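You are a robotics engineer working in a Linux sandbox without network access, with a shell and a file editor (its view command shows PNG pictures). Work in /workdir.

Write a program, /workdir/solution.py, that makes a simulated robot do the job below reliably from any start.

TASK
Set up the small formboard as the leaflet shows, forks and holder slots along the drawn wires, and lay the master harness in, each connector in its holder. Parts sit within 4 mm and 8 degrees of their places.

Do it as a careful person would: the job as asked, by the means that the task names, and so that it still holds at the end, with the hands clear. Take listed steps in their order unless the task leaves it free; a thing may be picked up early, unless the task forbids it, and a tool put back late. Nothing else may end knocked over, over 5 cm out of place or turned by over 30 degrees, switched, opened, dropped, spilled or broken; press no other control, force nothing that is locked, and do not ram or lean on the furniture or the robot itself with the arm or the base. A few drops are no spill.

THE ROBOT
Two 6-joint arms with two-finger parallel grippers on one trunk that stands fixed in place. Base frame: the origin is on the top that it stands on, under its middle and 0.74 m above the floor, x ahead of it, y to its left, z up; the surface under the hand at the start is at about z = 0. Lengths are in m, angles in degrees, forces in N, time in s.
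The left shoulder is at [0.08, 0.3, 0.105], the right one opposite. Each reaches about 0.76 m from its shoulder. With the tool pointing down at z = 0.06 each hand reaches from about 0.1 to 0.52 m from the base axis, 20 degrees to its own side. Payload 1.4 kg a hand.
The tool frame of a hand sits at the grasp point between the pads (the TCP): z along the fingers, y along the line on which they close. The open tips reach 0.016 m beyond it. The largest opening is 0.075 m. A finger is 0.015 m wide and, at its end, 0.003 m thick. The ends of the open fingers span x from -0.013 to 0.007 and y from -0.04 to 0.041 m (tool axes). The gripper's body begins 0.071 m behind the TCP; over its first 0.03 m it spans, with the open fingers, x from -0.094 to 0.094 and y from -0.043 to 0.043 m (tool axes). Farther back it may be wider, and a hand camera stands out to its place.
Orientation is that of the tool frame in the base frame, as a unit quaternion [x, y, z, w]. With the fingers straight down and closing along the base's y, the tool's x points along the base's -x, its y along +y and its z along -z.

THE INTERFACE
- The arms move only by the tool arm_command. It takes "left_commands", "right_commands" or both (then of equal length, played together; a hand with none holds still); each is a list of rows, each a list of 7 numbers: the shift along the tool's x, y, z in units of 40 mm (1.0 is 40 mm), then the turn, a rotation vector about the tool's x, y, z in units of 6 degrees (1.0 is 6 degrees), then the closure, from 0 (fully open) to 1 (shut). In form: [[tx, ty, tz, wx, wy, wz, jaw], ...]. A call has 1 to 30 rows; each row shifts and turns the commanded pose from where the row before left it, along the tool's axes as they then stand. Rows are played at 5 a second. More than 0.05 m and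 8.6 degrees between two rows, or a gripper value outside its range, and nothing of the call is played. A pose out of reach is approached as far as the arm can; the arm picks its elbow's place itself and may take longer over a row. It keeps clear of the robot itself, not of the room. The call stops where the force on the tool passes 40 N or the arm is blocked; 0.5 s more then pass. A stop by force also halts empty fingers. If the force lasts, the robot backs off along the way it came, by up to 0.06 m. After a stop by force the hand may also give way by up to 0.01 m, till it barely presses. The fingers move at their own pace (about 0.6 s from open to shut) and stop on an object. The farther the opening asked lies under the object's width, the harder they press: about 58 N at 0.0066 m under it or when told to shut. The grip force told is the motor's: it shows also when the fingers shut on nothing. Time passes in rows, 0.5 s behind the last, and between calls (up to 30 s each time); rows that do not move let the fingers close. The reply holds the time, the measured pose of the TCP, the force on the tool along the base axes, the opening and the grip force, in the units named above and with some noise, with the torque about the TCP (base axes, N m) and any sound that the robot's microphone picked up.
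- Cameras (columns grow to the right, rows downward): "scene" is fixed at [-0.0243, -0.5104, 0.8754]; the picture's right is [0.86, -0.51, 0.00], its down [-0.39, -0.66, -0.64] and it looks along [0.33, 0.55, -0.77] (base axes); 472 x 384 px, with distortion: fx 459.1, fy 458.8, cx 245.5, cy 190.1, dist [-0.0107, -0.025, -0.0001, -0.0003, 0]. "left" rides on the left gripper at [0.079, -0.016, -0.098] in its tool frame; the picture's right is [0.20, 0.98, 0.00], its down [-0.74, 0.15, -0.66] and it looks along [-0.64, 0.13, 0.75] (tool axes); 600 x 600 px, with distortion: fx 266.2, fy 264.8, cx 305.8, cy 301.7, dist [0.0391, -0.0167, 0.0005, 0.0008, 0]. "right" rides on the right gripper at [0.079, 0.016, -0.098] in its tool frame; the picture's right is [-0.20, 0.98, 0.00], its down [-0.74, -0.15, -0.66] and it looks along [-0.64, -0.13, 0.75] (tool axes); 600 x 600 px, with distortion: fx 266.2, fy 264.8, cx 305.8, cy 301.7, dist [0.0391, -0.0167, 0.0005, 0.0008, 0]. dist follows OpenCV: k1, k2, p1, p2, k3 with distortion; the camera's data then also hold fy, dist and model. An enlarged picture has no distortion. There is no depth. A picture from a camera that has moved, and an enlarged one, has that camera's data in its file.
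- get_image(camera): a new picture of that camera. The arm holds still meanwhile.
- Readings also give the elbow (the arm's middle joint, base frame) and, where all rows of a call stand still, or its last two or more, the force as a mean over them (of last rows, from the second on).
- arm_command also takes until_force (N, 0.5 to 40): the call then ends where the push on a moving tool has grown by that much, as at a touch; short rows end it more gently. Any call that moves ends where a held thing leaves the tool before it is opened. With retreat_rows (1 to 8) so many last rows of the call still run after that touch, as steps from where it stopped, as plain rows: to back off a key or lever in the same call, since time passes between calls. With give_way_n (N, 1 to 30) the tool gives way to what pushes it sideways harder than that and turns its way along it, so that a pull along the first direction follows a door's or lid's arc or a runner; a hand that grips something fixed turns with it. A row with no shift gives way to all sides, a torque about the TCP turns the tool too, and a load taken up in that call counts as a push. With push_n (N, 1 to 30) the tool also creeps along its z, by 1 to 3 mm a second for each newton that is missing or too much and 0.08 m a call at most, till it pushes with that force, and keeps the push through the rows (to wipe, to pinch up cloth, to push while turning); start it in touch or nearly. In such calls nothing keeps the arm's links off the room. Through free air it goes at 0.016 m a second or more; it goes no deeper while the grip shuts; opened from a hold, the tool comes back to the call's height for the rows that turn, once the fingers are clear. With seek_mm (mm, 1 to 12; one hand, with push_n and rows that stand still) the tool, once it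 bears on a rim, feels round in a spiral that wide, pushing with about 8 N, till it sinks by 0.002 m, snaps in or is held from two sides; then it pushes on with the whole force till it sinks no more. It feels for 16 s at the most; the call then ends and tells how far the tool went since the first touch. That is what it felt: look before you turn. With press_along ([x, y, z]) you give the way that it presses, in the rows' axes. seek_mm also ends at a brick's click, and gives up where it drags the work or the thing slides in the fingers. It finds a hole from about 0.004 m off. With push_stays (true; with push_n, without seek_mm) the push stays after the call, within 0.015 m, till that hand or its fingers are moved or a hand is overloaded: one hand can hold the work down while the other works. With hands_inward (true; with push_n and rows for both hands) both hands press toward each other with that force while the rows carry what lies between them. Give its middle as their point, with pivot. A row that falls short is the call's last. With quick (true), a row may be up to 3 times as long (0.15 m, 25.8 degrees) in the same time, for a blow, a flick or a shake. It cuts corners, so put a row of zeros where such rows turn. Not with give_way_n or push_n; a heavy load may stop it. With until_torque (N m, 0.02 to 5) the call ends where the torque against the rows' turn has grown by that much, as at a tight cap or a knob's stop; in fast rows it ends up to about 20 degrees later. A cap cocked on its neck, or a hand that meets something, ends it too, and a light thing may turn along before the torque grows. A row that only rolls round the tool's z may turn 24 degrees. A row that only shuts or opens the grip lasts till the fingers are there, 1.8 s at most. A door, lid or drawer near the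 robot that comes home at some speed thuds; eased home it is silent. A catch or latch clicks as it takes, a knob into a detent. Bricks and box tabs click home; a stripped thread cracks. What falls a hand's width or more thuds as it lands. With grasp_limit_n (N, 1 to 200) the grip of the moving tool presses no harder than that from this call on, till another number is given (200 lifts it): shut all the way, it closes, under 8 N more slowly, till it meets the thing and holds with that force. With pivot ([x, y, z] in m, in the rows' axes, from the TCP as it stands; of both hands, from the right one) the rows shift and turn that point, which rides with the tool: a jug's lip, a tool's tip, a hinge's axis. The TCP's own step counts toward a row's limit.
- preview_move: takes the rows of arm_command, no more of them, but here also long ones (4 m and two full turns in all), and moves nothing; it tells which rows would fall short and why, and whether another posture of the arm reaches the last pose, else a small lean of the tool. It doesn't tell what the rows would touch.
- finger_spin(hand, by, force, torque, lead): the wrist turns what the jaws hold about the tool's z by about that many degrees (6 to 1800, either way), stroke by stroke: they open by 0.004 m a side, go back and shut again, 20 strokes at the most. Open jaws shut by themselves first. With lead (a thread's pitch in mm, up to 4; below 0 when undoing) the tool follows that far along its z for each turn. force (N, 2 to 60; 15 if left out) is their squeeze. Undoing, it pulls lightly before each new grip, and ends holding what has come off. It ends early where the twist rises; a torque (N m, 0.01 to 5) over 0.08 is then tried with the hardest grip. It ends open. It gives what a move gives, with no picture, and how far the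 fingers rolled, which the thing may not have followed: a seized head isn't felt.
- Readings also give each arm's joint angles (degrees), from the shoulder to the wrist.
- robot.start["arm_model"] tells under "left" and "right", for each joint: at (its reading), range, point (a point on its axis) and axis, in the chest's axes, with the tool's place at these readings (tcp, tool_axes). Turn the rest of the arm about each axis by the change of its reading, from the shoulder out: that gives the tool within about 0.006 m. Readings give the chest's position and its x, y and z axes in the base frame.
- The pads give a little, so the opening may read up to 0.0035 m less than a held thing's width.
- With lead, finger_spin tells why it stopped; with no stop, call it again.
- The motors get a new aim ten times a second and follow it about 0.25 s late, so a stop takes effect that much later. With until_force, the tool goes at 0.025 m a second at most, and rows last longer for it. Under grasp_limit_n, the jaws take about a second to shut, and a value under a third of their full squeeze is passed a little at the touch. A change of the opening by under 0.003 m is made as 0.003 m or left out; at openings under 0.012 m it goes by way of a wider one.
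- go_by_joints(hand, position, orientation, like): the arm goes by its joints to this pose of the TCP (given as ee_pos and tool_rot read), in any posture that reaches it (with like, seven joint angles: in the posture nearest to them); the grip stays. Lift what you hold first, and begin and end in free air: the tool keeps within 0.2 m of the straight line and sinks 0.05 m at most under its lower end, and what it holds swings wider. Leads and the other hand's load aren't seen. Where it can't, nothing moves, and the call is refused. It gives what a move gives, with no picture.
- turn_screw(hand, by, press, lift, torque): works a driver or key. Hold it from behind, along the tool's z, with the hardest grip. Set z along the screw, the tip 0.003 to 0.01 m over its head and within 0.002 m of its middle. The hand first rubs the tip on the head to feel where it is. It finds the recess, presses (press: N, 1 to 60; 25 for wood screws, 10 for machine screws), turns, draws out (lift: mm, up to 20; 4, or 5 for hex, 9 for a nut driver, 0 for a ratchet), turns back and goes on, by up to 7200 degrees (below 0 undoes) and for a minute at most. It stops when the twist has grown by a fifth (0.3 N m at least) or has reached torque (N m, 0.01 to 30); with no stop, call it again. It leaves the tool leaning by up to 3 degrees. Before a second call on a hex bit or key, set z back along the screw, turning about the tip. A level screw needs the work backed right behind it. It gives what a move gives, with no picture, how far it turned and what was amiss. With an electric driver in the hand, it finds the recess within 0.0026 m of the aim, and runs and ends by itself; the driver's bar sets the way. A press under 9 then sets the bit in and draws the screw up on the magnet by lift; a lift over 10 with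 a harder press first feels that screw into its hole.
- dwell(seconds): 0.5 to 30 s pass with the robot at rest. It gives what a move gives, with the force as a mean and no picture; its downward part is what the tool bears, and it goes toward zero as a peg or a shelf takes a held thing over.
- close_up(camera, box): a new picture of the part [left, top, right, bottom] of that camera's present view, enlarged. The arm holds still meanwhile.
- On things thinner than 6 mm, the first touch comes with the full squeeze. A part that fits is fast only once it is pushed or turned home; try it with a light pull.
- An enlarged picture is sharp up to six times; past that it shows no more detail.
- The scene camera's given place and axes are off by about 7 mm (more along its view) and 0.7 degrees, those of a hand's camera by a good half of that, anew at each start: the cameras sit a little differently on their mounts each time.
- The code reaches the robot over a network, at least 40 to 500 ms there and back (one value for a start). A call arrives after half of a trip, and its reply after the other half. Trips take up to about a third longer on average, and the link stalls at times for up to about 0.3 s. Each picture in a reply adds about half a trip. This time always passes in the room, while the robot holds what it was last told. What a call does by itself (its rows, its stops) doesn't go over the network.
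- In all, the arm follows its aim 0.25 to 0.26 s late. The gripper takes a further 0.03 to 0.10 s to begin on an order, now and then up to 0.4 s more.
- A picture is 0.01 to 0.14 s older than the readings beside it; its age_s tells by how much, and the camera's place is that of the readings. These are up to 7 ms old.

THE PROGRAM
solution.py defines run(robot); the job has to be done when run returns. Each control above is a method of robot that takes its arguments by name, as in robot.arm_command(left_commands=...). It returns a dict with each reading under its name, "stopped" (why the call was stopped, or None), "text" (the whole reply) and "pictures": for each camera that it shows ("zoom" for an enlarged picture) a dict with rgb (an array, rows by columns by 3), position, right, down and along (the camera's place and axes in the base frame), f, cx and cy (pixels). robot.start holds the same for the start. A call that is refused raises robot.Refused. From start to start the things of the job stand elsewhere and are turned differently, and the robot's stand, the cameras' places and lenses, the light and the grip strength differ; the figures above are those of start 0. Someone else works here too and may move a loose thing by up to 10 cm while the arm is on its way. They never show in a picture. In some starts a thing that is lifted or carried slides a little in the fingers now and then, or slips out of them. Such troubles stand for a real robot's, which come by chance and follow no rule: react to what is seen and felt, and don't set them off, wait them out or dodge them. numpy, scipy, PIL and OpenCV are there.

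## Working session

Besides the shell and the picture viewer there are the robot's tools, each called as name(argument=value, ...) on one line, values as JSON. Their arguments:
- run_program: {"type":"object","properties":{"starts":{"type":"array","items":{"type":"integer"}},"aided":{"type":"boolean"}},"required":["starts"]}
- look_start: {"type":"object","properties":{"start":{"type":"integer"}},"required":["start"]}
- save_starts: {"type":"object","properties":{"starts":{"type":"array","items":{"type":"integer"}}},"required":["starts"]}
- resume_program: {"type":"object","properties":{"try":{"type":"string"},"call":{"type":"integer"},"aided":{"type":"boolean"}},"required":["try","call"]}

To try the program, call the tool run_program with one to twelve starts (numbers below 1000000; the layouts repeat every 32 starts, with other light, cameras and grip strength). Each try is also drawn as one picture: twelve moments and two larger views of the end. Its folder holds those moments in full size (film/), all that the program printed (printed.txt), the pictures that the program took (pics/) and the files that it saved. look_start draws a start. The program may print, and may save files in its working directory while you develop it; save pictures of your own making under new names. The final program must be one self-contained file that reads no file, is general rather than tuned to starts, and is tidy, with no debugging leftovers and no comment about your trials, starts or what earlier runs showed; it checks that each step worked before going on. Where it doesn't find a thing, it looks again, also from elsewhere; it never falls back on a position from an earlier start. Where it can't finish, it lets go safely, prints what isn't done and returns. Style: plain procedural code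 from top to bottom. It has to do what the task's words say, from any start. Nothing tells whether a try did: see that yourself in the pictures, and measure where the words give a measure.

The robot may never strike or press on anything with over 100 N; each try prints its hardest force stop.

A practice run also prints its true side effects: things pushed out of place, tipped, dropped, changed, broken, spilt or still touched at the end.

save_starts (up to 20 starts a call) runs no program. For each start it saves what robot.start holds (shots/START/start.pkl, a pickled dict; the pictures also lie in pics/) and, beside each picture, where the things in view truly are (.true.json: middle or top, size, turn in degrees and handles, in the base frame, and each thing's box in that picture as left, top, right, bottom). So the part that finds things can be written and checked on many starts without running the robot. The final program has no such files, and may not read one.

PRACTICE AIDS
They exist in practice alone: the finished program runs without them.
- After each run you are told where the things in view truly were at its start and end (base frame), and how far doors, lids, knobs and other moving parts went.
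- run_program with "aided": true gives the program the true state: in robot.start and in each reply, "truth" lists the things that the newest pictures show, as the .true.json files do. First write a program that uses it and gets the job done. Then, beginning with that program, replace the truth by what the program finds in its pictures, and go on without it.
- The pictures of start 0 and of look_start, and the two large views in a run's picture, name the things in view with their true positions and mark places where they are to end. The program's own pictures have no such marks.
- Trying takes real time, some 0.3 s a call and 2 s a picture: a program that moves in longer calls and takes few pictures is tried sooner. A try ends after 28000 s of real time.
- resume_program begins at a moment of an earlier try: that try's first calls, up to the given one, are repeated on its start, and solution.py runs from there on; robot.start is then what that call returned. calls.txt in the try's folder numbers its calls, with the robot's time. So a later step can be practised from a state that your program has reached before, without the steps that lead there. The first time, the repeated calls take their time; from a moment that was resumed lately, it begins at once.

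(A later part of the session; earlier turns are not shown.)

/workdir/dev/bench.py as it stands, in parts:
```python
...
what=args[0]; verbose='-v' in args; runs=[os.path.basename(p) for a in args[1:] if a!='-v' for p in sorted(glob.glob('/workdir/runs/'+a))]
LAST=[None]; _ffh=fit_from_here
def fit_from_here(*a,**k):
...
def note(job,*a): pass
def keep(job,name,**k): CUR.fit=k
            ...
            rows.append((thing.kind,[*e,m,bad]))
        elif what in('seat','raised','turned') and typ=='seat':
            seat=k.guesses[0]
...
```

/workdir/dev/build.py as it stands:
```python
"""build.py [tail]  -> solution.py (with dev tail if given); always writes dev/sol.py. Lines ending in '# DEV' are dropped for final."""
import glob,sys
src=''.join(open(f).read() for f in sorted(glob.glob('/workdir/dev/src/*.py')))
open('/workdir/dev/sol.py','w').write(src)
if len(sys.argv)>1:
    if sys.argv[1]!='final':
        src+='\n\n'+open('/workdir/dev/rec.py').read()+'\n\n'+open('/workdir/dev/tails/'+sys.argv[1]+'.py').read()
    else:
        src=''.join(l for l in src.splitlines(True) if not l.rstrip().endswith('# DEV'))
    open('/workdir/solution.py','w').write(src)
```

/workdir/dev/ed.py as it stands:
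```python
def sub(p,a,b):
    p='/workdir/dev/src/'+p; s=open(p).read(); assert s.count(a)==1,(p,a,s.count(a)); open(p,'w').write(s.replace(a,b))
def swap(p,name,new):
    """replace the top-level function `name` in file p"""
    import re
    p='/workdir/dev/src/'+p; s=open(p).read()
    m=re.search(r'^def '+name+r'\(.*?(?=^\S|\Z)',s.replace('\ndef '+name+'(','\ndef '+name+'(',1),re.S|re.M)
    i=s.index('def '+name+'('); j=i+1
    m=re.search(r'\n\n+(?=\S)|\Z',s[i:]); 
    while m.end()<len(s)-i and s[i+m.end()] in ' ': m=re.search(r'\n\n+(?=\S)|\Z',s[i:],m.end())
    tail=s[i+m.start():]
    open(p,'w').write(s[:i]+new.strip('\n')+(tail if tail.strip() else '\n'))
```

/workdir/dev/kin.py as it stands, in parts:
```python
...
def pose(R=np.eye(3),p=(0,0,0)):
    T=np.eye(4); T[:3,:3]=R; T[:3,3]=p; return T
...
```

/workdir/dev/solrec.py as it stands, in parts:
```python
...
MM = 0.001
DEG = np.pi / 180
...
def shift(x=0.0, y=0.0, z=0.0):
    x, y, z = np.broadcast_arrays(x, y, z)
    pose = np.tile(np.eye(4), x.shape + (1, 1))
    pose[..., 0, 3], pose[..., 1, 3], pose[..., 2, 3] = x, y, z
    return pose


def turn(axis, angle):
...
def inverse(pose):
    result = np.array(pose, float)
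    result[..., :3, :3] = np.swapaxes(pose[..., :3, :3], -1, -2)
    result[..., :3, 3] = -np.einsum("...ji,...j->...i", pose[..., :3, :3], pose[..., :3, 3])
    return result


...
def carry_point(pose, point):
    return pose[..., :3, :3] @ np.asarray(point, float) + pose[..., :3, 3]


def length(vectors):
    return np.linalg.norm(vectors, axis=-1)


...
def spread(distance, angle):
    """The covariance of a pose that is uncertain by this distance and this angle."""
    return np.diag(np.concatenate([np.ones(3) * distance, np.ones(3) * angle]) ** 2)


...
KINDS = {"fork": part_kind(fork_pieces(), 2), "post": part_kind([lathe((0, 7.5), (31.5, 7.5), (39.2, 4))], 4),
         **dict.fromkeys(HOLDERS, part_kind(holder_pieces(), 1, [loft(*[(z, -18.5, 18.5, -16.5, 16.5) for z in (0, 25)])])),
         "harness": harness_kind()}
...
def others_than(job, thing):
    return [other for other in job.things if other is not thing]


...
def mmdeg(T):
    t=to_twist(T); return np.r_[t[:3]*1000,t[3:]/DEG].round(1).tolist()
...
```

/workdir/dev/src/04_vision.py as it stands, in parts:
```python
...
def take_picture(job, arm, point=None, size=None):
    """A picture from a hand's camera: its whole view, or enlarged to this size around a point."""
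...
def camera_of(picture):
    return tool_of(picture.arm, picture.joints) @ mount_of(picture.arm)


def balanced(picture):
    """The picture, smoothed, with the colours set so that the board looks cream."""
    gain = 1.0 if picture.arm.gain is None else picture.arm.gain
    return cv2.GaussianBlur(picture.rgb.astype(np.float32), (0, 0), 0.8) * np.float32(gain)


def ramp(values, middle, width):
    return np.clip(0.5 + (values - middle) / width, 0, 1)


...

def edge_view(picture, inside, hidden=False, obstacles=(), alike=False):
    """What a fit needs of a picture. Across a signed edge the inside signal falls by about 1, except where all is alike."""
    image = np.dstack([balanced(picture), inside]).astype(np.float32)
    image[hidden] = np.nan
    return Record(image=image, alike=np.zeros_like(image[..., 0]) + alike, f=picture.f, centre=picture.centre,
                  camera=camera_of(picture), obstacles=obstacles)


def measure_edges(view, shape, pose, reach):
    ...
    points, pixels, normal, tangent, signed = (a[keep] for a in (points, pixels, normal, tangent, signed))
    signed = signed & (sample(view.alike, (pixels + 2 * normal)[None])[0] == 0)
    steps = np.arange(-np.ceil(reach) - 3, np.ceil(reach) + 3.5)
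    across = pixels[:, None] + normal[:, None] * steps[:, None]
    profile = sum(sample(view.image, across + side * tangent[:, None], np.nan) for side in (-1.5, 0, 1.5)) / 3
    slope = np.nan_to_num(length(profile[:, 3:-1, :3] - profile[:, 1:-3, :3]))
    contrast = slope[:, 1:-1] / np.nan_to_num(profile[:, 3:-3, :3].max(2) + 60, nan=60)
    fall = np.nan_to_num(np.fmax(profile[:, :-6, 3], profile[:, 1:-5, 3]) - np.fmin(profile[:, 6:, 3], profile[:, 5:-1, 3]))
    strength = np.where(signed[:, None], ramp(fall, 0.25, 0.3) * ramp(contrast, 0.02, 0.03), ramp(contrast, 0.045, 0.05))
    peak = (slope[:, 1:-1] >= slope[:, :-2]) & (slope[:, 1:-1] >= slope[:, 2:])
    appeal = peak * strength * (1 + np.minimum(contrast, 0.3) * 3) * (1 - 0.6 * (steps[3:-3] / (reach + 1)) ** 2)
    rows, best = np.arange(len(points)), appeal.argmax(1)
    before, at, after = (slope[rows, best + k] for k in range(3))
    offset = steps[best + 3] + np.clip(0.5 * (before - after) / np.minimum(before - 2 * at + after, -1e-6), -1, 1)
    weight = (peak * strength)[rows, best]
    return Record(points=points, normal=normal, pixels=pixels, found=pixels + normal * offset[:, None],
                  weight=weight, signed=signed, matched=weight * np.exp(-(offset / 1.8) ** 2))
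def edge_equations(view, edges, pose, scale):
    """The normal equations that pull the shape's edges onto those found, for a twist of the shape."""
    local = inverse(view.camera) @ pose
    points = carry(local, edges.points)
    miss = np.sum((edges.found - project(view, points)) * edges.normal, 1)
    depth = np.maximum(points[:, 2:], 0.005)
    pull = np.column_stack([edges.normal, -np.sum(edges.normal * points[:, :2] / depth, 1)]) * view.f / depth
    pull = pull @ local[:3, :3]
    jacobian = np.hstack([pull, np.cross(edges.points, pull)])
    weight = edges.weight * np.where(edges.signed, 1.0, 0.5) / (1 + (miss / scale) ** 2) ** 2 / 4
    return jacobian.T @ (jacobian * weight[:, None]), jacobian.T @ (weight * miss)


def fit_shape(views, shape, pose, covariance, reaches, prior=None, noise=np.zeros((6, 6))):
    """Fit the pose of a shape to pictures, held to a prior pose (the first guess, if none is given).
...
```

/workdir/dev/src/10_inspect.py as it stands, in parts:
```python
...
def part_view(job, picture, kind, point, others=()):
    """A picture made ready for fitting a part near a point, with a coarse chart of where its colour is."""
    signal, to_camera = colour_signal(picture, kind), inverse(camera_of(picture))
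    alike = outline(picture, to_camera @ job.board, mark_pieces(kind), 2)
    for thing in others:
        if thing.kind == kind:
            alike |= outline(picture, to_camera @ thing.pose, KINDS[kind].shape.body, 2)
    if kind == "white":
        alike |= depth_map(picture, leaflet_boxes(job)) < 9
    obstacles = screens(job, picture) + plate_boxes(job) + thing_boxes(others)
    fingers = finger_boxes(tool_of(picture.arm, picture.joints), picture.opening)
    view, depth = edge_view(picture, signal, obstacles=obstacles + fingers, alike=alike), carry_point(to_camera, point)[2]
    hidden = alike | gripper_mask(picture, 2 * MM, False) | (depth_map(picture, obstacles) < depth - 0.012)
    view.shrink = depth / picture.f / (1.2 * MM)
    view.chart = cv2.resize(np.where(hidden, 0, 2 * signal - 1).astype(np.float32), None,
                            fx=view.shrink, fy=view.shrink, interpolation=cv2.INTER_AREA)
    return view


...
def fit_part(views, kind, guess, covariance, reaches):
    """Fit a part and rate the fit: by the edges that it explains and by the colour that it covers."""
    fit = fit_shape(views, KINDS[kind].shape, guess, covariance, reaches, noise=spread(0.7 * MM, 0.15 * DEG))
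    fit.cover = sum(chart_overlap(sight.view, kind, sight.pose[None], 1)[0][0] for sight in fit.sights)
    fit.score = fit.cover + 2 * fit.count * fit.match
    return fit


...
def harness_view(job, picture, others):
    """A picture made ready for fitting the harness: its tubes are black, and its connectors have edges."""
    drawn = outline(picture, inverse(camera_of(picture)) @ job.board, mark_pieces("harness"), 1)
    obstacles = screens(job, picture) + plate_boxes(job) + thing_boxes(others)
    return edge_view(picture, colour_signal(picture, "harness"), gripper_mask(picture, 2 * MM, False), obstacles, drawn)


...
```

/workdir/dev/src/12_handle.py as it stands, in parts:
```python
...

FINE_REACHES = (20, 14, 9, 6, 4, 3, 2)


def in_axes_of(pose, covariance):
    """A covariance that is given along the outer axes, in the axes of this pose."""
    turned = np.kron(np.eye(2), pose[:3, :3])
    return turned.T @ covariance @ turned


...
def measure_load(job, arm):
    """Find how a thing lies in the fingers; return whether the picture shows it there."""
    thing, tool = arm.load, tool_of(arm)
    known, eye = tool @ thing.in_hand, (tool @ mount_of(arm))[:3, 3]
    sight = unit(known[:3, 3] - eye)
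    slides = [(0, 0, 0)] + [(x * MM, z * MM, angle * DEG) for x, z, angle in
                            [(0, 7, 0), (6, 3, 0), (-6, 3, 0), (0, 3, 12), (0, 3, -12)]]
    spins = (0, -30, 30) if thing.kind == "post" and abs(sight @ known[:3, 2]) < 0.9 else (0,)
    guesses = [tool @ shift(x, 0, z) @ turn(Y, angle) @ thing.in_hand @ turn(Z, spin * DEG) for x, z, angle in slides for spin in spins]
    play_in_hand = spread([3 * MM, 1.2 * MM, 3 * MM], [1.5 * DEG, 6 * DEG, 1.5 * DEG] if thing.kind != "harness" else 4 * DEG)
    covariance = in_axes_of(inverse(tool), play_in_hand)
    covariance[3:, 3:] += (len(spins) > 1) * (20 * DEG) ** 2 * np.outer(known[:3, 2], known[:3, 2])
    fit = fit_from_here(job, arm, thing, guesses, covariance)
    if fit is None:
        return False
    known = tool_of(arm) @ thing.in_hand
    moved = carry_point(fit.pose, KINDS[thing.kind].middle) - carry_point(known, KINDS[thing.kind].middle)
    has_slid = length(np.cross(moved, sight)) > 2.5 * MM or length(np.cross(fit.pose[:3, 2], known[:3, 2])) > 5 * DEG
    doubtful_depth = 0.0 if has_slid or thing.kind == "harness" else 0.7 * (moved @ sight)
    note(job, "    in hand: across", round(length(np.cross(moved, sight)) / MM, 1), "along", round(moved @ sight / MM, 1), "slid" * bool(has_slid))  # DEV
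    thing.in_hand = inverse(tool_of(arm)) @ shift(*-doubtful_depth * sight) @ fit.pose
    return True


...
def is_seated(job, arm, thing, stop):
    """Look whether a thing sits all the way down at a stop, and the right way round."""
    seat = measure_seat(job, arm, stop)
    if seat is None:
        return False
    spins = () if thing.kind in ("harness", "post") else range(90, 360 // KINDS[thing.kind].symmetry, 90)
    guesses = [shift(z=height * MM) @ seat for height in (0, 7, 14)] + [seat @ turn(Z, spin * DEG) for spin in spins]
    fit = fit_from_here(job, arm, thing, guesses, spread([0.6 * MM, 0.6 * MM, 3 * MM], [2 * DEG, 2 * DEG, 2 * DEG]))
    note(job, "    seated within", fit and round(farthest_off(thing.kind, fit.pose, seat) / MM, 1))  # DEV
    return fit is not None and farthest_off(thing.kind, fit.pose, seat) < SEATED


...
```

View /workdir/dev/v/m.png

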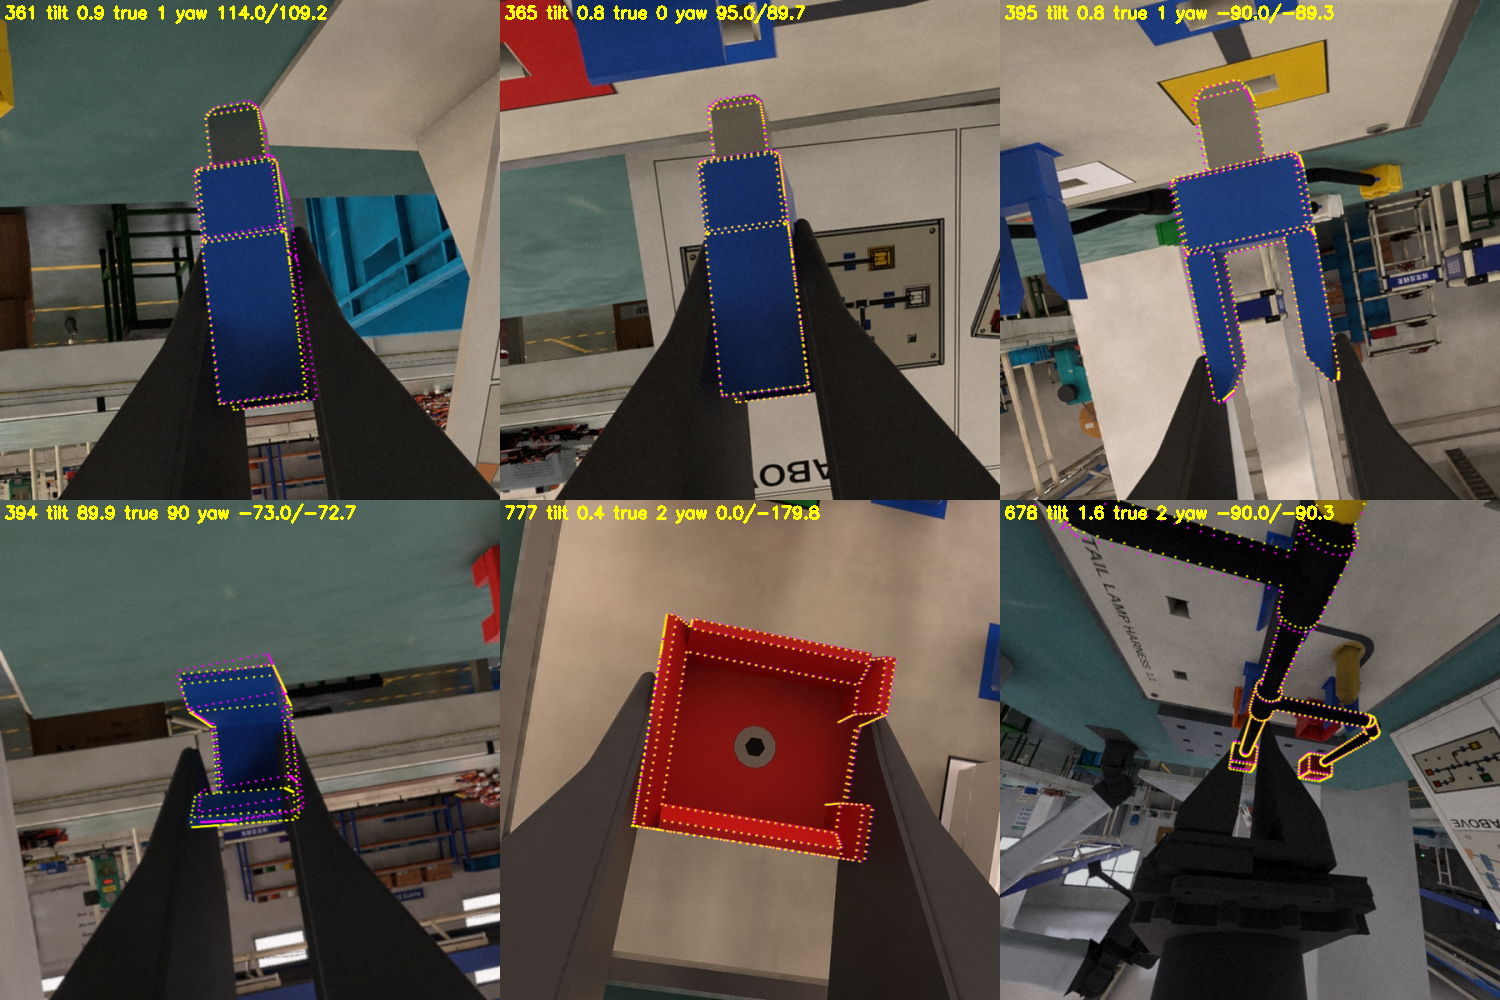

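```bash
cd /workdir/dev; python3 - <<'EOF'
exec(open('/workdir/dev/ed.py').read())
sub('04_vision.py','def edge_view(picture, inside, hidden=False, obstacles=(), alike=False):','def edge_view(picture, inside, hidden=False, obstacles=(), alike=False, faintest=0.02):')
sub('04_vision.py','camera=camera_of(picture), obstacles=obstacles)','camera=camera_of(picture), obstacles=obstacles, faintest=faintest)')
sub('04_vision.py','ramp(fall, 0.25, 0.3) * ramp(contrast, 0.02, 0.03), ramp(contrast, 0.045, 0.05))','ramp(fall, 0.25, 0.3) * ramp(contrast, view.faintest, 0.03),\n                        ramp(contrast, 0.045, 0.05))')
sub('04_vision.py','weight = edges.weight * np.where(edges.signed, 1.0, 0.5) / (1','weight = edges.weight * np.where(edges.signed, 1.0, min(0.5, 1.5 / scale)) / (1')
sub('10_inspect.py','''    view, depth = edge_view(picture, signal, obstacles=obstacles + fingers, alike=alike), carry_point(to_camera, point)[2]
    hidden = alike | gripper_mask''','''    view = edge_view(picture, signal, False, obstacles + fingers, alike, 0.02 if kind == "white" else 0.07)
    depth, dark = carry_point(to_camera, point)[2], (balanced(picture).max(2) < 40) & (signal < 0.5)
    hidden = alike | dark | gripper_mask''')
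swap('12_handle.py','fit_from_here','''
def fit_from_here(job, arm, thing, guesses, covariance, reaches=(20, 14, 9, 6, 4, 3, 2)):
    """Take a picture of a thing and fit it from each guess, the likeliest first; return the best fit, if it is good."""
    others, middle = others_than(job, thing), carry_point(guesses[0], KINDS[thing.kind].middle)
    if thing.kind == "harness":
        picture = take_picture(job, arm)
        view = harness_view(job, picture, others)
        fits = [fit_shape([view], KINDS["harness"].shape, guess, in_axes_of(guess, covariance), reaches[1:]) for guess in guesses]
        scores = [fit.count for fit in fits]
    else:
        picture = take_picture(job, arm, middle - 0.006 * guesses[0][:3, 2], 0.09)
        view = part_view(job, picture, thing.kind, middle, others)
        fits = [fit_part([view], thing.kind, guess, in_axes_of(guess, covariance), reaches) for guess in guesses]
        scores = [fit.score for fit in fits]
    scores[0] += 0.08 * abs(scores[0])
    fit = fits[np.argmax(scores)]
    keep(job, "fit", picture=picture, thing=thing, pose=fit.pose, guesses=guesses, covariance=covariance)  # DEV
    note(job, "    fit", " ".join(f"{f.match:.2f}" for f in fits[:6]), "|", round(fit.match, 2), round(fit.count), round(getattr(fit, "cover", 0)), mmdeg(inverse(guesses[0]) @ fit.pose))  # DEV
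    return fit if fit.match > 0.35 and fit.count > 30 else None
''')
sub('12_handle.py','''FINE_REACHES = (20, 14, 9, 6, 4, 3, 2)


''','')
sub('12_handle.py','[1.5 * DEG, 6 * DEG, 1.5 * DEG] if','[0.08 * DEG, 6 * DEG, 0.08 * DEG] if')
sub('12_handle.py','''    has_slid = length(np.cross(moved, sight)) > 2.5 * MM or length(np.cross(fit.pose[:3, 2], known[:3, 2])) > 5 * DEG
    doubtful_depth = 0.0 if has_slid or thing.kind == "harness" else 0.7 * (moved @ sight)
''','''    has_slid = (length(np.cross(moved, sight)) > 2.5 * MM or length(moved) > 5 * MM
                or length(np.cross(fit.pose[:3, 2], known[:3, 2])) > 5 * DEG)
    doubtful_depth = 0.0 if has_slid or thing.kind == "harness" else 0.5 * (moved @ sight)
''')
sub('12_handle.py','''    spins = () if thing.kind in ("harness", "post") else range(90, 360 // KINDS[thing.kind].symmetry, 90)
    guesses = [shift(z=height * MM) @ seat for height in (0, 7, 14)] + [seat @ turn(Z, spin * DEG) for spin in spins]
    fit = fit_from_here(job, arm, thing, guesses, spread([0.6 * MM, 0.6 * MM, 3 * MM], [2 * DEG, 2 * DEG, 2 * DEG]))
''','''    guesses = [shift(z=height * MM) @ seat for height in range(0, 15, 2)]
    guesses += [seat @ turn(Z, spin * DEG) for spin in range(90, 360 // KINDS[thing.kind].symmetry, 90)]
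    fit = fit_from_here(job, arm, thing, guesses, spread([0.5 * MM, 0.5 * MM, MM], DEG), (9, 6, 4, 3, 2))
''')
EOF
python3 build.py t2; sed -i "s/elif what in('seat','raised','turned') and typ=='seat':/elif what in('seat','raised','turned') and typ=='seat' and thing.kind!='harness':/" bench.py
(python3 bench.py load '011_*'; python3 bench.py hover '011_*';python3 bench.py turned '011_*' ) > /tmp/b1 2>&1 & (python3 bench.py seat '011_*'; python3 bench.py raised '011_*'; python3 bench.py slide '011_*') > /tmp/b2 2>&1; wait; cat /tmp/b1 /tmp/b2
```

```text
011_start14 330 fork [0. 0. 0. 0. 0.]
011_start3 335 fork [0.59 1.31 5.04 0.01 0.58]
011_start3 391 post [0. 0. 0. 0. 0.]
011_start3 474 post [1.9  4.37 1.33 0.68 0.7 ]
011_start3 673 harness [2.59 1.37 0.58 0.01 0.61]
011_start3 678 harness [1.28 3.6  0.99 0.29 0.61]
011_start6 395 fork [2.25 0.81 4.41 0.   0.56]
fork 67 bad 3 med [0.63 0.44 0.23 0.   0.62] p90 [1.42 1.43 0.86 0.01] match p5 0.45
post 14 bad 2 med [0.71 0.49 0.73 0.57 0.64] p90 [1.52 2.39 1.31 1.15] match p5 0.23
white 8 bad 0 med [0.88 0.56 0.11 0.01 0.68] p90 [0.99 0.68 0.51 0.03] match p5 0.37
holder 34 bad 0 med [0.57 0.54 0.24 0.01 0.65] p90 [1.38 1.31 0.63 0.03] match p5 0.49
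harness 6 bad 2 med [1.55 0.75 0.52 0.29 0.63] p90 [2.35 2.48 0.78 0.34] match p5 0.61
fork 35 bad 0 med [0.  0.  0.  0.  0.8] p90 [0. 0. 0. 0.] match p5 0.71
post 7 bad 0 med [0.   0.   0.   0.   0.82] p90 [0.   0.   0.   0.03] match p5 0.72
white 4 bad 0 med [0.   0.   0.   0.   0.76] p90 [0.06 0.02 0.12 0.03] match p5 0.73
holder 17 bad 0 med [0.   0.   0.   0.   0.73] p90 [0. 0. 0. 0.] match p5 0.66
harness 3 bad 0 med [0.   0.   0.01 0.   0.68] p90 [0.   0.   0.01 0.  ] match p5 0.64
011_start3 597 orange [  0.1    0.15   0.34 179.97   0.63]
fork 31 bad 0 med [  0.13   0.32   0.27 179.8    0.71] p90 [  0.28   0.52   0.79 179.98] match p5 0.6
white 4 bad 0 med [0.16 0.08 0.13 0.06 0.71] p90 [0.34 0.23 0.22 0.14] match p5 0.53
holder 16 bad 1 med [0.13 0.15 0.21 0.19 0.73] p90 [0.27 0.28 0.37 1.1 ] match p5 0.63
011_start3 407 post [0. 0. 0. 0. 0.]
fork 31 bad 0 med [0.13 0.34 0.17 0.2  0.71] p90 [0.28 0.55 0.51 0.57] match p5 0.6
post 7 bad 1 med [0.09 0.11 0.23 0.01 0.87] p90 [0.19 0.25 0.47 0.02] match p5 0.24
white 4 bad 0 med [0.16 0.08 0.13 0.06 0.71] p90 [0.34 0.23 0.22 0.14] match p5 0.53
holder 16 bad 0 med [0.13 0.15 0.21 0.17 0.73] p90 [0.27 0.28 0.36 0.9 ] match p5 0.63
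fork 31 bad 0 med [0.16 0.65 0.18 0.2  0.71] p90 [0.31 1.32 0.63 0.59] match p5 0.61
post 7 bad 0 med [0.15 0.12 0.39 0.01 0.87] p90 [0.19 0.93 0.49 0.03] match p5 0.24
white 4 bad 0 med [0.17 0.36 0.15 0.07 0.71] p90 [0.34 1.09 0.22 0.15] match p5 0.53
holder 16 bad 0 med [0.14 0.4  0.21 0.18 0.73] p90 [0.28 1.16 0.55 0.92] match p5 0.63
011_start1 413 post [0.3  0.98 5.2  0.95 0.59]
011_start14 330 fork [4.5  2.96 1.05 0.   0.  ]
011_start14 585 white [4.18 1.88 6.41 0.02 0.42]
011_start14 590 white [2.83 2.26 6.47 0.01 0.36]
011_start3 365 fork [4.22 0.39 2.74 0.   0.63]
011_start3 391 post [4.06 2.41 1.43 0.   0.  ]
011_start3 678 harness [11.69 14.26  9.79  2.53  0.38]
011_start6 241 fork [2.49 2.02 0.03 0.   0.66]
fork 67 bad 3 med [0.28 0.22 0.05 0.   0.63] p90 [1.31 1.24 0.22 0.  ] match p5 0.45
post 14 bad 2 med [0.48 0.28 0.15 0.05 0.64] p90 [1.65 2.25 1.29 0.72] match p5 0.23
white 8 bad 2 med [0.43 0.18 0.01 0.   0.68] p90 [3.23 2.12 6.43 0.01] match p5 0.38
holder 34 bad 0 med [0.37 0.25 0.02 0.   0.65] p90 [0.98 0.79 0.32 0.  ] match p5 0.49
harness 6 bad 1 med [0.4  0.5  0.24 0.05 0.61] p90 [6.65 7.66 5.08 1.37] match p5 0.43
```

```bash
cd /workdir/dev && wc -l src/*.py && cat src/01_head.py src/02_arm.py src/03_shapes.py
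```

```text
   107 src/01_head.py
   101 src/02_arm.py
   194 src/03_shapes.py
   235 src/04_vision.py
   116 src/05_parts.py
    99 src/06_clear.py
   157 src/07_move.py
   163 src/08_calibrate.py
   197 src/09_survey.py
   214 src/10_inspect.py
   222 src/11_plan.py
   250 src/12_handle.py
    78 src/19_main.py
  2133 total
"""Set up the formboard as its leaflet shows and lay the master harness in.

Both arms first calibrate themselves on the drawing of the board. The hand cameras then find every
part by fitting its shape to the edges in the pictures. A planner picks grasps that clear everything
nearby, by way of a free hole where a part has to be stood up or passed to the other hand. Each part
is measured again in the fingers before it is put in, and looked at afterwards.

Lengths are in metres and angles in radians; tables of sizes are in millimetres. A pose is a 4 x 4
matrix, and a twist is a shift followed by a rotation vector.
"""
import itertools
from types import SimpleNamespace as Record

import cv2
import numpy as np
from scipy.ndimage import map_coordinates
from scipy.spatial import ConvexHull
from scipy.spatial.transform import Rotation

MM = 0.001
DEG = np.pi / 180
X, Y, Z = 0, 1, 2
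UP = np.array([0.0, 0.0, 1.0])


# ---------------------------------------------------------------- poses

def shift(x=0.0, y=0.0, z=0.0):
    x, y, z = np.broadcast_arrays(x, y, z)
    pose = np.tile(np.eye(4), x.shape + (1, 1))
    pose[..., 0, 3], pose[..., 1, 3], pose[..., 2, 3] = x, y, z
    return pose


def turn(axis, angle):
    i, j = (axis + 1) % 3, (axis + 2) % 3
    pose = np.tile(np.eye(4), np.shape(angle) + (1, 1))
    pose[..., i, i] = pose[..., j, j] = np.cos(angle)
    pose[..., j, i] = np.sin(angle)
    pose[..., i, j] = -np.sin(angle)
    return pose


def inverse(pose):
    result = np.array(pose, float)
    result[..., :3, :3] = np.swapaxes(pose[..., :3, :3], -1, -2)
    result[..., :3, 3] = -np.einsum("...ji,...j->...i", pose[..., :3, :3], pose[..., :3, 3])
    return result


def from_twist(twist):
    twist = np.array(twist, float)
    pose = shift(twist[..., 0], twist[..., 1], twist[..., 2])
    turns = Rotation.from_rotvec(twist[..., 3:].reshape(-1, 3)).as_matrix()
    pose[..., :3, :3] = turns.reshape(twist.shape[:-1] + (3, 3))
    return pose


def to_twist(pose):
    turns = Rotation.from_matrix(pose[..., :3, :3].reshape(-1, 3, 3)).as_rotvec()
    return np.concatenate([pose[..., :3, 3], turns.reshape(pose.shape[:-2] + (3,))], -1)


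def twist_map(pose):
    """The matrix that takes a small twist from the axes of this pose to the outer axes."""
    rotation = pose[:3, :3]
    return np.block([[rotation, np.cross(pose[:3, 3], rotation.T).T], [np.zeros((3, 3)), rotation]])


def carry(pose, points):
    return np.asarray(points) @ np.swapaxes(pose[..., :3, :3], -1, -2) + pose[..., None, :3, 3]


def carry_point(pose, point):
    return pose[..., :3, :3] @ np.asarray(point, float) + pose[..., :3, 3]


def length(vectors):
    return np.linalg.norm(vectors, axis=-1)


def unit(vectors):
    return vectors / np.maximum(length(vectors), 1e-12)[..., None]


def pose_gap(first, second):
    """The distance and the angle between two poses."""
    twist = to_twist(inverse(first) @ second)
    return length(twist[..., :3]), length(twist[..., 3:])


def heading(pose):
    return np.arctan2(pose[..., 1, 0], pose[..., 0, 0])


def spread(distance, angle):
    """The covariance of a pose that is uncertain by this distance and this angle."""
    return np.diag(np.concatenate([np.ones(3) * distance, np.ones(3) * angle]) ** 2)


def grid(*axes):
    return np.stack(np.meshgrid(*axes, indexing="ij"), -1).reshape(-1, len(axes)).T


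def points_along(start, end, step):
    count = max(1, int(round(length(np.subtract(end, start)) / step)))
    return start + np.outer((np.arange(count) + 0.5) / count, np.subtract(end, start))


# ---------------------------------------------------------------- the arms

SIDES = ("left", "right")
ARM_BASE = {"left": shift(0.06, 0.3, 0.105), "right": shift(0.06, -0.3, 0.105)}
SHOULDER, UPPER_ARM, FOREARM, WRIST, ELBOW_BEND = 0.02, 0.264, 0.2523, 0.0741, 13.76 * DEG
HAND = shift(0.0439, 0, 0.166)
JOINTS_LOW = np.array([-140, -84, 28, -85, -72, -114]) * DEG
JOINTS_HIGH = np.array([140, 114, 168, 85, 72, 114]) * DEG
FULL_OPENING = 0.075
PARKED = {"left": np.array([20, -35, 110, 80, 0, 0]) * DEG, "right": np.array([-20, -35, 110, 80, 0, 0]) * DEG}

# What calibration finds for an arm: joint offsets, twists of its base and its camera, and sag.
OFFSETS, BASE_TWIST, CAMERA_TWIST, SAG = slice(0, 6), slice(6, 12), slice(12, 18), slice(18, 22)
ERROR_SIZES = np.array([3 * DEG] * 6 + [0.03, 0.03, 0.01] + [1.2 * DEG, 1.2 * DEG, 3 * DEG]
                       + [5 * MM] * 3 + [0.5 * DEG] * 3 + [0.1 * DEG, 0.2 * DEG, 0.6 * DEG, 0.8 * DEG])
NO_ERRORS = np.zeros(len(ERROR_SIZES))


def joint_errors(joints, errors):
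    """How far the joints truly lie from their readings: an offset, and sag under gravity."""
    upper, fore, tool = np.moveaxis(np.cumsum(joints[..., 1:4], -1), -1, 0)
    wrist = 8.8 * np.sin(tool) * (WRIST + 0.06 * np.cos(joints[..., 4]))
    elbow = wrist + 17.7 * FOREARM * np.sin(fore - ELBOW_BEND)
    shoulder = elbow + 28.4 * UPPER_ARM * np.sin(upper)
    swing = 0.53 * np.sin(joints[..., 4]) * np.cos(tool)
    sag = errors[..., SAG] * np.stack([shoulder, elbow, wrist, swing], -1)
    return errors[..., OFFSETS] + np.pad(sag, [(0, 0)] * (sag.ndim - 1) + [(1, 1)])


def link_poses(side, joints, errors):
    """The poses of the upper arm, the forearm, the wrist and the tool."""
    q = np.moveaxis(joints + joint_errors(joints, errors), -1, 0)
    base = ARM_BASE[side] @ from_twist(errors[..., BASE_TWIST])
    upper = base @ turn(Z, q[0]) @ shift(SHOULDER) @ turn(Y, q[1])
    fore = upper @ shift(z=UPPER_ARM) @ turn(Y, q[2] - ELBOW_BEND)
    wrist = fore @ shift(z=FOREARM) @ turn(Y, q[3] + ELBOW_BEND)
    return upper, fore, wrist, wrist @ shift(z=WRIST) @ turn(X, q[4]) @ turn(Z, q[5]) @ HAND


def tool_pose(side, joints, errors):
    return link_poses(side, joints, errors)[-1]


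def solve_joints(side, tool, errors):
    """The joint readings that bring the tool to this pose; NaN where it is too far."""
    hand = inverse(ARM_BASE[side] @ from_twist(errors[BASE_TWIST])) @ tool @ inverse(HAND)
    x, y, z = np.moveaxis(hand[..., :3, 3], -1, 0)
    yaw = np.arctan2(y, x)
    local = turn(Z, -yaw) @ hand
    pitch = np.arctan2(local[..., 0, 2], local[..., 2, 2]) % (2 * np.pi)
    out, up = np.hypot(x, y) - SHOULDER - WRIST * np.sin(pitch), z - WRIST * np.cos(pitch)
    cosine = (out ** 2 + up ** 2 - UPPER_ARM ** 2 - FOREARM ** 2) / (2 * UPPER_ARM * FOREARM)
    elbow = np.arccos(np.where(np.abs(cosine) <= 1, cosine, np.nan))
    upper = np.arctan2(out, up) - np.arctan2(FOREARM * np.sin(elbow), UPPER_ARM + FOREARM * np.cos(elbow))
    joints = np.stack([yaw, upper, elbow + ELBOW_BEND, pitch - upper - elbow - ELBOW_BEND,
                       np.arcsin(np.clip(-local[..., 1, 2], -1, 1)),
                       np.arctan2(local[..., 1, 0], local[..., 1, 1])], -1)
    return joints - joint_errors(joints - errors[OFFSETS], errors)


def joint_room(joints):
    """The angle left to the nearest end of a joint's range, the elbow's counting less; below zero where out of reach."""
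    room = np.minimum((joints - JOINTS_LOW) * [1, 1, 0.35, 1, 1, 1], JOINTS_HIGH - joints).min(-1)
    return np.nan_to_num(room, nan=-1.0)


def read_tool(reply, side):
    pose = shift(*reply[side + "_ee_pos"])
    pose[:3, :3] = Rotation.from_quat(reply[side + "_tool_rot"]).as_matrix()
    return pose


def read_camera(picture):
    pose = shift(*picture["position"])
    axes = np.column_stack([picture["right"], picture["down"], picture["along"]])
    pose[:3, :3] = Rotation.from_matrix(axes).as_matrix()
    return pose


def new_arm(start, side):
    picture = start["pictures"][side]
    return Record(side=side, errors=NO_ERRORS.copy(), opening=start[side + "_width"], load=None,
                  mount=inverse(read_tool(start, side)) @ read_camera(picture),
                  joints=solve_joints(side, read_tool(start, side), NO_ERRORS),
                  lens=Record(f=picture["f"], centre=np.array([picture["cx"], picture["cy"]]),
                              size=picture["rgb"].shape[0]),
                  doubt=np.diag(ERROR_SIZES ** 2), gain=None, calibrated=False, setbacks=[])


def tool_of(arm, joints=None):
    return tool_pose(arm.side, arm.joints if joints is None else joints, arm.errors)


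def mount_of(arm):
    return arm.mount @ from_twist(arm.errors[CAMERA_TWIST])


def joints_for(arm, tool):
    return solve_joints(arm.side, tool, arm.errors)


# ---------------------------------------------------------------- shapes

def loft(*levels):
    """The corners of a convex piece from level rectangles (z, x from, x to, y from, y to)."""
    return np.array([(x, y, z) for z, x0, x1, y0, y1 in levels for x in (x0, x1) for y in (y0, y1)]) * MM


def lathe(*levels):
    """The corners of a convex round piece from level circles (z, radius)."""
    angles = np.arange(24) * 15 * DEG
    return np.array([(r * np.cos(a), r * np.sin(a), z) for z, r in levels for a in angles]) * MM


def bevelled(x, y, z, bevel=0.7):
    """The corners of a block with bevelled edges that stands on the origin, from its half sides and its height."""
    u, v = x - bevel, y - bevel
    return loft((0, -u, u, -v, v), (z, -u, u, -v, v),
                *[(height, *sides) for height in (bevel, z - bevel) for sides in ((-x, x, -v, v), (-u, u, -y, y))])


def mirrored(piece):
    return [piece, piece * [1, -1, 1]]


def piece_planes(pieces):
    """The bounding planes of convex pieces, padded to one array."""
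    planes = [np.unique(ConvexHull(piece).equations.round(7), axis=0) for piece in pieces]
    most = max(len(rows) for rows in planes)
    return np.array([np.vstack([rows] + [rows[:1]] * (most - len(rows))) for rows in planes])


def solid(body, peg=(), step=1.2 * MM):
    """A shape made of convex pieces, with points along its edges and the two faces at each."""
    pieces = list(body) + list(peg)
    planes = piece_planes(pieces)
    rows = []
    for index, piece in enumerate(pieces):
        hull = ConvexHull(piece)
        for face, corner in itertools.product(range(len(hull.simplices)), range(3)):
            other = hull.neighbors[face, corner]
            normals = hull.equations[[face, other], :3]
            start, end = piece[np.delete(hull.simplices[face], corner)]
            if other > face and normals[0] @ normals[1] < 0.9995:
                rows += [[*point, *unit(end - start), *normals.ravel(), index < len(body)]
                         for point in points_along(start, end, step)]
    rows = np.array(rows)
    points, along, first, second = (rows[:, i:i + 3] for i in (0, 3, 6, 9))
    covered = np.zeros(len(rows), bool)
    for normal, other in ((first, second), (second, first)):
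        inward = -unit(other - normal * np.sum(normal * other, 1)[:, None])
        probe = points + (0.05 * normal + 0.15 * inward) * MM
        covered |= (np.einsum("nk,pfk->npf", probe, planes[..., :3]) + planes[..., 3]).max(2).min(1) < 0
    free = ~covered
    return Record(pieces=pieces, body=list(body), planes=planes, points=points[free], along=along[free],
                  first=first[free], second=second[free], signed=rows[free, 12] > 0)


def drawing(lines, step=2.5):
    """A flat shape from lines (x, y, x, y, signed) that are darker on their left where signed."""
    rows = []
    for x0, y0, x1, y1, signed in lines:
        start, end = np.array([x0, y0, 0.0]), np.array([x1, y1, 0.0])
        rows += [[*point * MM, *unit(end - start), signed] for point in points_along(start, end, step)]
    rows = np.array(rows)
    return Record(planes=None, points=rows[:, :3], along=rows[:, 3:6], signed=rows[:, 6] > 0)


def frame_lines(x, y, half_x, half_y, signed=True, corner=1.0, dark_inside=True):
    lines = [(x - half_x + corner, y - half_y, x + half_x - corner, y - half_y),
             (x + half_x, y - half_y + corner, x + half_x, y + half_y - corner),
             (x + half_x - corner, y + half_y, x - half_x + corner, y + half_y),
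             (x - half_x, y + half_y - corner, x - half_x, y - half_y + corner)]
    return [(line if dark_inside else line[2:] + line[:2]) + (signed,) for line in lines]


def stroke_lines(x0, y0, x1, y1, half_width):
    dx, dy = unit(np.array([y1 - y0, x0 - x1], float)) * half_width
    return [(x0 + dx, y0 + dy, x1 + dx, y1 + dy, True), (x1 - dx, y1 - dy, x0 - dx, y0 - dy, True)]


def box(pose, low, high):
    """An obstacle: a box between two corners (in mm) in the axes of a pose."""
    low, high = np.multiply(low, MM), np.multiply(high, MM)
    return Record(pose=pose @ shift(*(low + high) / 2), half=(high - low) / 2)


# The board, in its own axes: x along the trunk from white to orange, z up from its top.
# A place is (kind, x, y, the heading of the wire or of the holder's slot), in the leaflet's steps.
STEPS = [[("fork", -115, 0, 0), ("fork", -35, 0, 0), ("fork", 30, 0, 0), ("fork", 112, 0, 0)],
         [("fork", -70, 38, 90), ("fork", -55, -70, 0), ("fork", 108, 70, 0)],
         [("post", 74, 56, 0), ("post", -14, -56, 0)],
         [("green", -70, 80, -90), ("red", 155, 70, 180), ("white", -160, 0, 0),
          ("orange", 160, 0, 180), ("yellow", -105, -70, 0)]]
PLACES = [place for step in STEPS for place in step]
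HOLDERS = [place[0] for place in STEPS[3]]
HARNESS_PLACE = ("harness", 0, 0, 0)
SPARE_HOLES = [(-150, 70), (-10, 70), (70, -60), (140, -70)]
BOARD_TOP, BOARD_HALF = 26.0, (201.0, 121.0)
BLOCK_TOP, BLOCK_HALF = 21.4, (140.0, 88.0)
BLOCK_HOLES = [(x, y) for x in (-112, -56, 0, 56, 112) for y in (-58, 0, 58)]
LEAFLET_WIDTH, LEAFLET_HEIGHT, LEAFLET_DEPTH, LEAFLET_SLOPE = 420.0, 297.0, 193.0, 62 * DEG
HOLE_HALF, PEG_LENGTH = 6.2, 14.3


def board_drawing():
    lines = frame_lines(0, 0, 195, 115, dark_inside=False)
    for kind, x, y, angle in PLACES:
        if kind not in ("post", "white"):
            half = (8.95, 13.9) if kind == "fork" else (21.2, 19.2)
            lines += frame_lines(x, y, *(half[::-1] if angle % 180 else half))
    for start, end in [(-137, -126), (-104, -74), (-66, -46), (-24, -4), (4, 19), (41, 56), (64, 101), (123, 137)]:
        lines += stroke_lines(start, 0, end, 0, 3.3)
    for branch in [(-70, 5, -70, 27), (-70, 49, -70, 57), (0, -5, 0, -46), (60, 5, 60, 46), (82, 70, 97, 70),
                   (119, 70, 132, 70), (-22, -70, -44, -70), (-66, -70, -82, -70)]:
        lines += stroke_lines(*branch, 2.62)
    return drawing(lines)


def block_drawing():
    lines = frame_lines(0, 0, *BLOCK_HALF, signed=False)
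    for x, y in BLOCK_HOLES:
        lines += frame_lines(x, y, HOLE_HALF, HOLE_HALF, signed=False, corner=2.0)
    return drawing(lines, 2.0)


BOARD, BLOCK = board_drawing(), block_drawing()
LEAFLET = drawing([(210, 0, -210, 0, True), (-210, 0, -210, 120, True), (210, 120, 210, 0, True)], 4.0)

# The fingers, in tool axes: their far edge and their thickness from the tip back.
FINGER_Z = np.array([16.0, -11.0, -31.0, -43.0, -51.0, -66.0])
FINGER_BACK = np.array([-6.5, -31.5, -50.0, -70.0, -96.0, -96.0])
FINGER_THICK = np.array([3.0, 7.5, 16.8, 22.3, 26.0, 26.0])
FINGER_FRONT = 6.5


def finger_pieces(opening):
    inner = opening / 2 / MM
    levels = [(z, back, FINGER_FRONT, inner, inner + thick)
              for z, back, thick in zip(FINGER_Z, FINGER_BACK, FINGER_THICK)]
    return [piece for pair in zip(levels, levels[1:]) for piece in mirrored(loft(*pair))]


def gripper_pieces(opening):
    reach = max(opening / 2 / MM + 26, 43)
    return finger_pieces(opening) + [loft((-63, -96, 8, -reach, reach), (-86, -96, 8, -43, 43)),
                                     loft((-86, -75, -13, -31, 31), (-190, -75, -13, -31, 31))]


def finger_boxes(tool, opening):
    """Boxes that stand for the fingers where they hide something, a little clear of what they hold."""
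    inner = opening / 2 / MM + 1
    return [box(tool, (back, y, near), (FINGER_FRONT + 1, y + thick, far))
            for far, near, back, thick in zip(FINGER_Z, FINGER_Z[1:], FINGER_BACK[1:], FINGER_THICK[1:])
            for y in (inner, -inner - thick)]


def box_clearance(centres, radii, obstacles):
    """For each set of balls, how far it stays from the boxes (up to 30 mm; below zero inside)."""
    clearance = np.full(centres.shape[:-2], 0.03)
    centres = centres.astype(np.float32)
    low, high = (centres - radii[:, None]).min(-2) - 0.03, (centres + radii[:, None]).max(-2) + 0.03
    for obstacle in obstacles:
        middle, extent = obstacle.pose[:3, 3], np.abs(obstacle.pose[:3, :3]) @ obstacle.half
        near = np.all((middle + extent > low) & (middle - extent < high), -1)
        if near.any():
            local = np.abs((centres[near] - np.float32(middle)) @ np.float32(obstacle.pose[:3, :3]))
            x, y, z = np.moveaxis(local - np.float32(obstacle.half), -1, 0)
            outside = np.sqrt(np.maximum(x, 0) ** 2 + np.maximum(y, 0) ** 2 + np.maximum(z, 0) ** 2)
            distance = outside + np.minimum(np.maximum(np.maximum(x, y), z), 0)
            clearance[near] = np.minimum(clearance[near], (distance - radii).min(-1))
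    return clearance


def ball_row(start, end, radius, step):
    return [(*point, radius) for point in np.linspace(start, end, int(length(np.subtract(end, start)) / step) + 2)]


def finger_balls():
    """Balls (x, y, z, radius) that fill one finger whose inner face is at y = 0, and points on its edges."""
    balls, z = [], FINGER_Z[0] - 1.5
    while z > FINGER_Z[-1]:
        radius, back = np.interp(-z, -FINGER_Z, FINGER_THICK) / 2, np.interp(-z, -FINGER_Z, FINGER_BACK)
        step = max(4.0, 1.2 * radius)
        balls += ball_row((back + 1.4 * radius, radius, z), (FINGER_FRONT - radius, radius, z), radius, step)
        z -= step
    for face, edge in itertools.product((0, 1), (FINGER_BACK, np.full(6, FINGER_FRONT))):
        corners = np.column_stack([edge, face * FINGER_THICK, FINGER_Z])
        balls += [ball for pair in zip(corners, corners[1:]) for ball in ball_row(*pair, 0.0, 8.0)]
    return np.unique(np.array(balls), axis=0) * MM


FINGER_BALLS = finger_balls()
```

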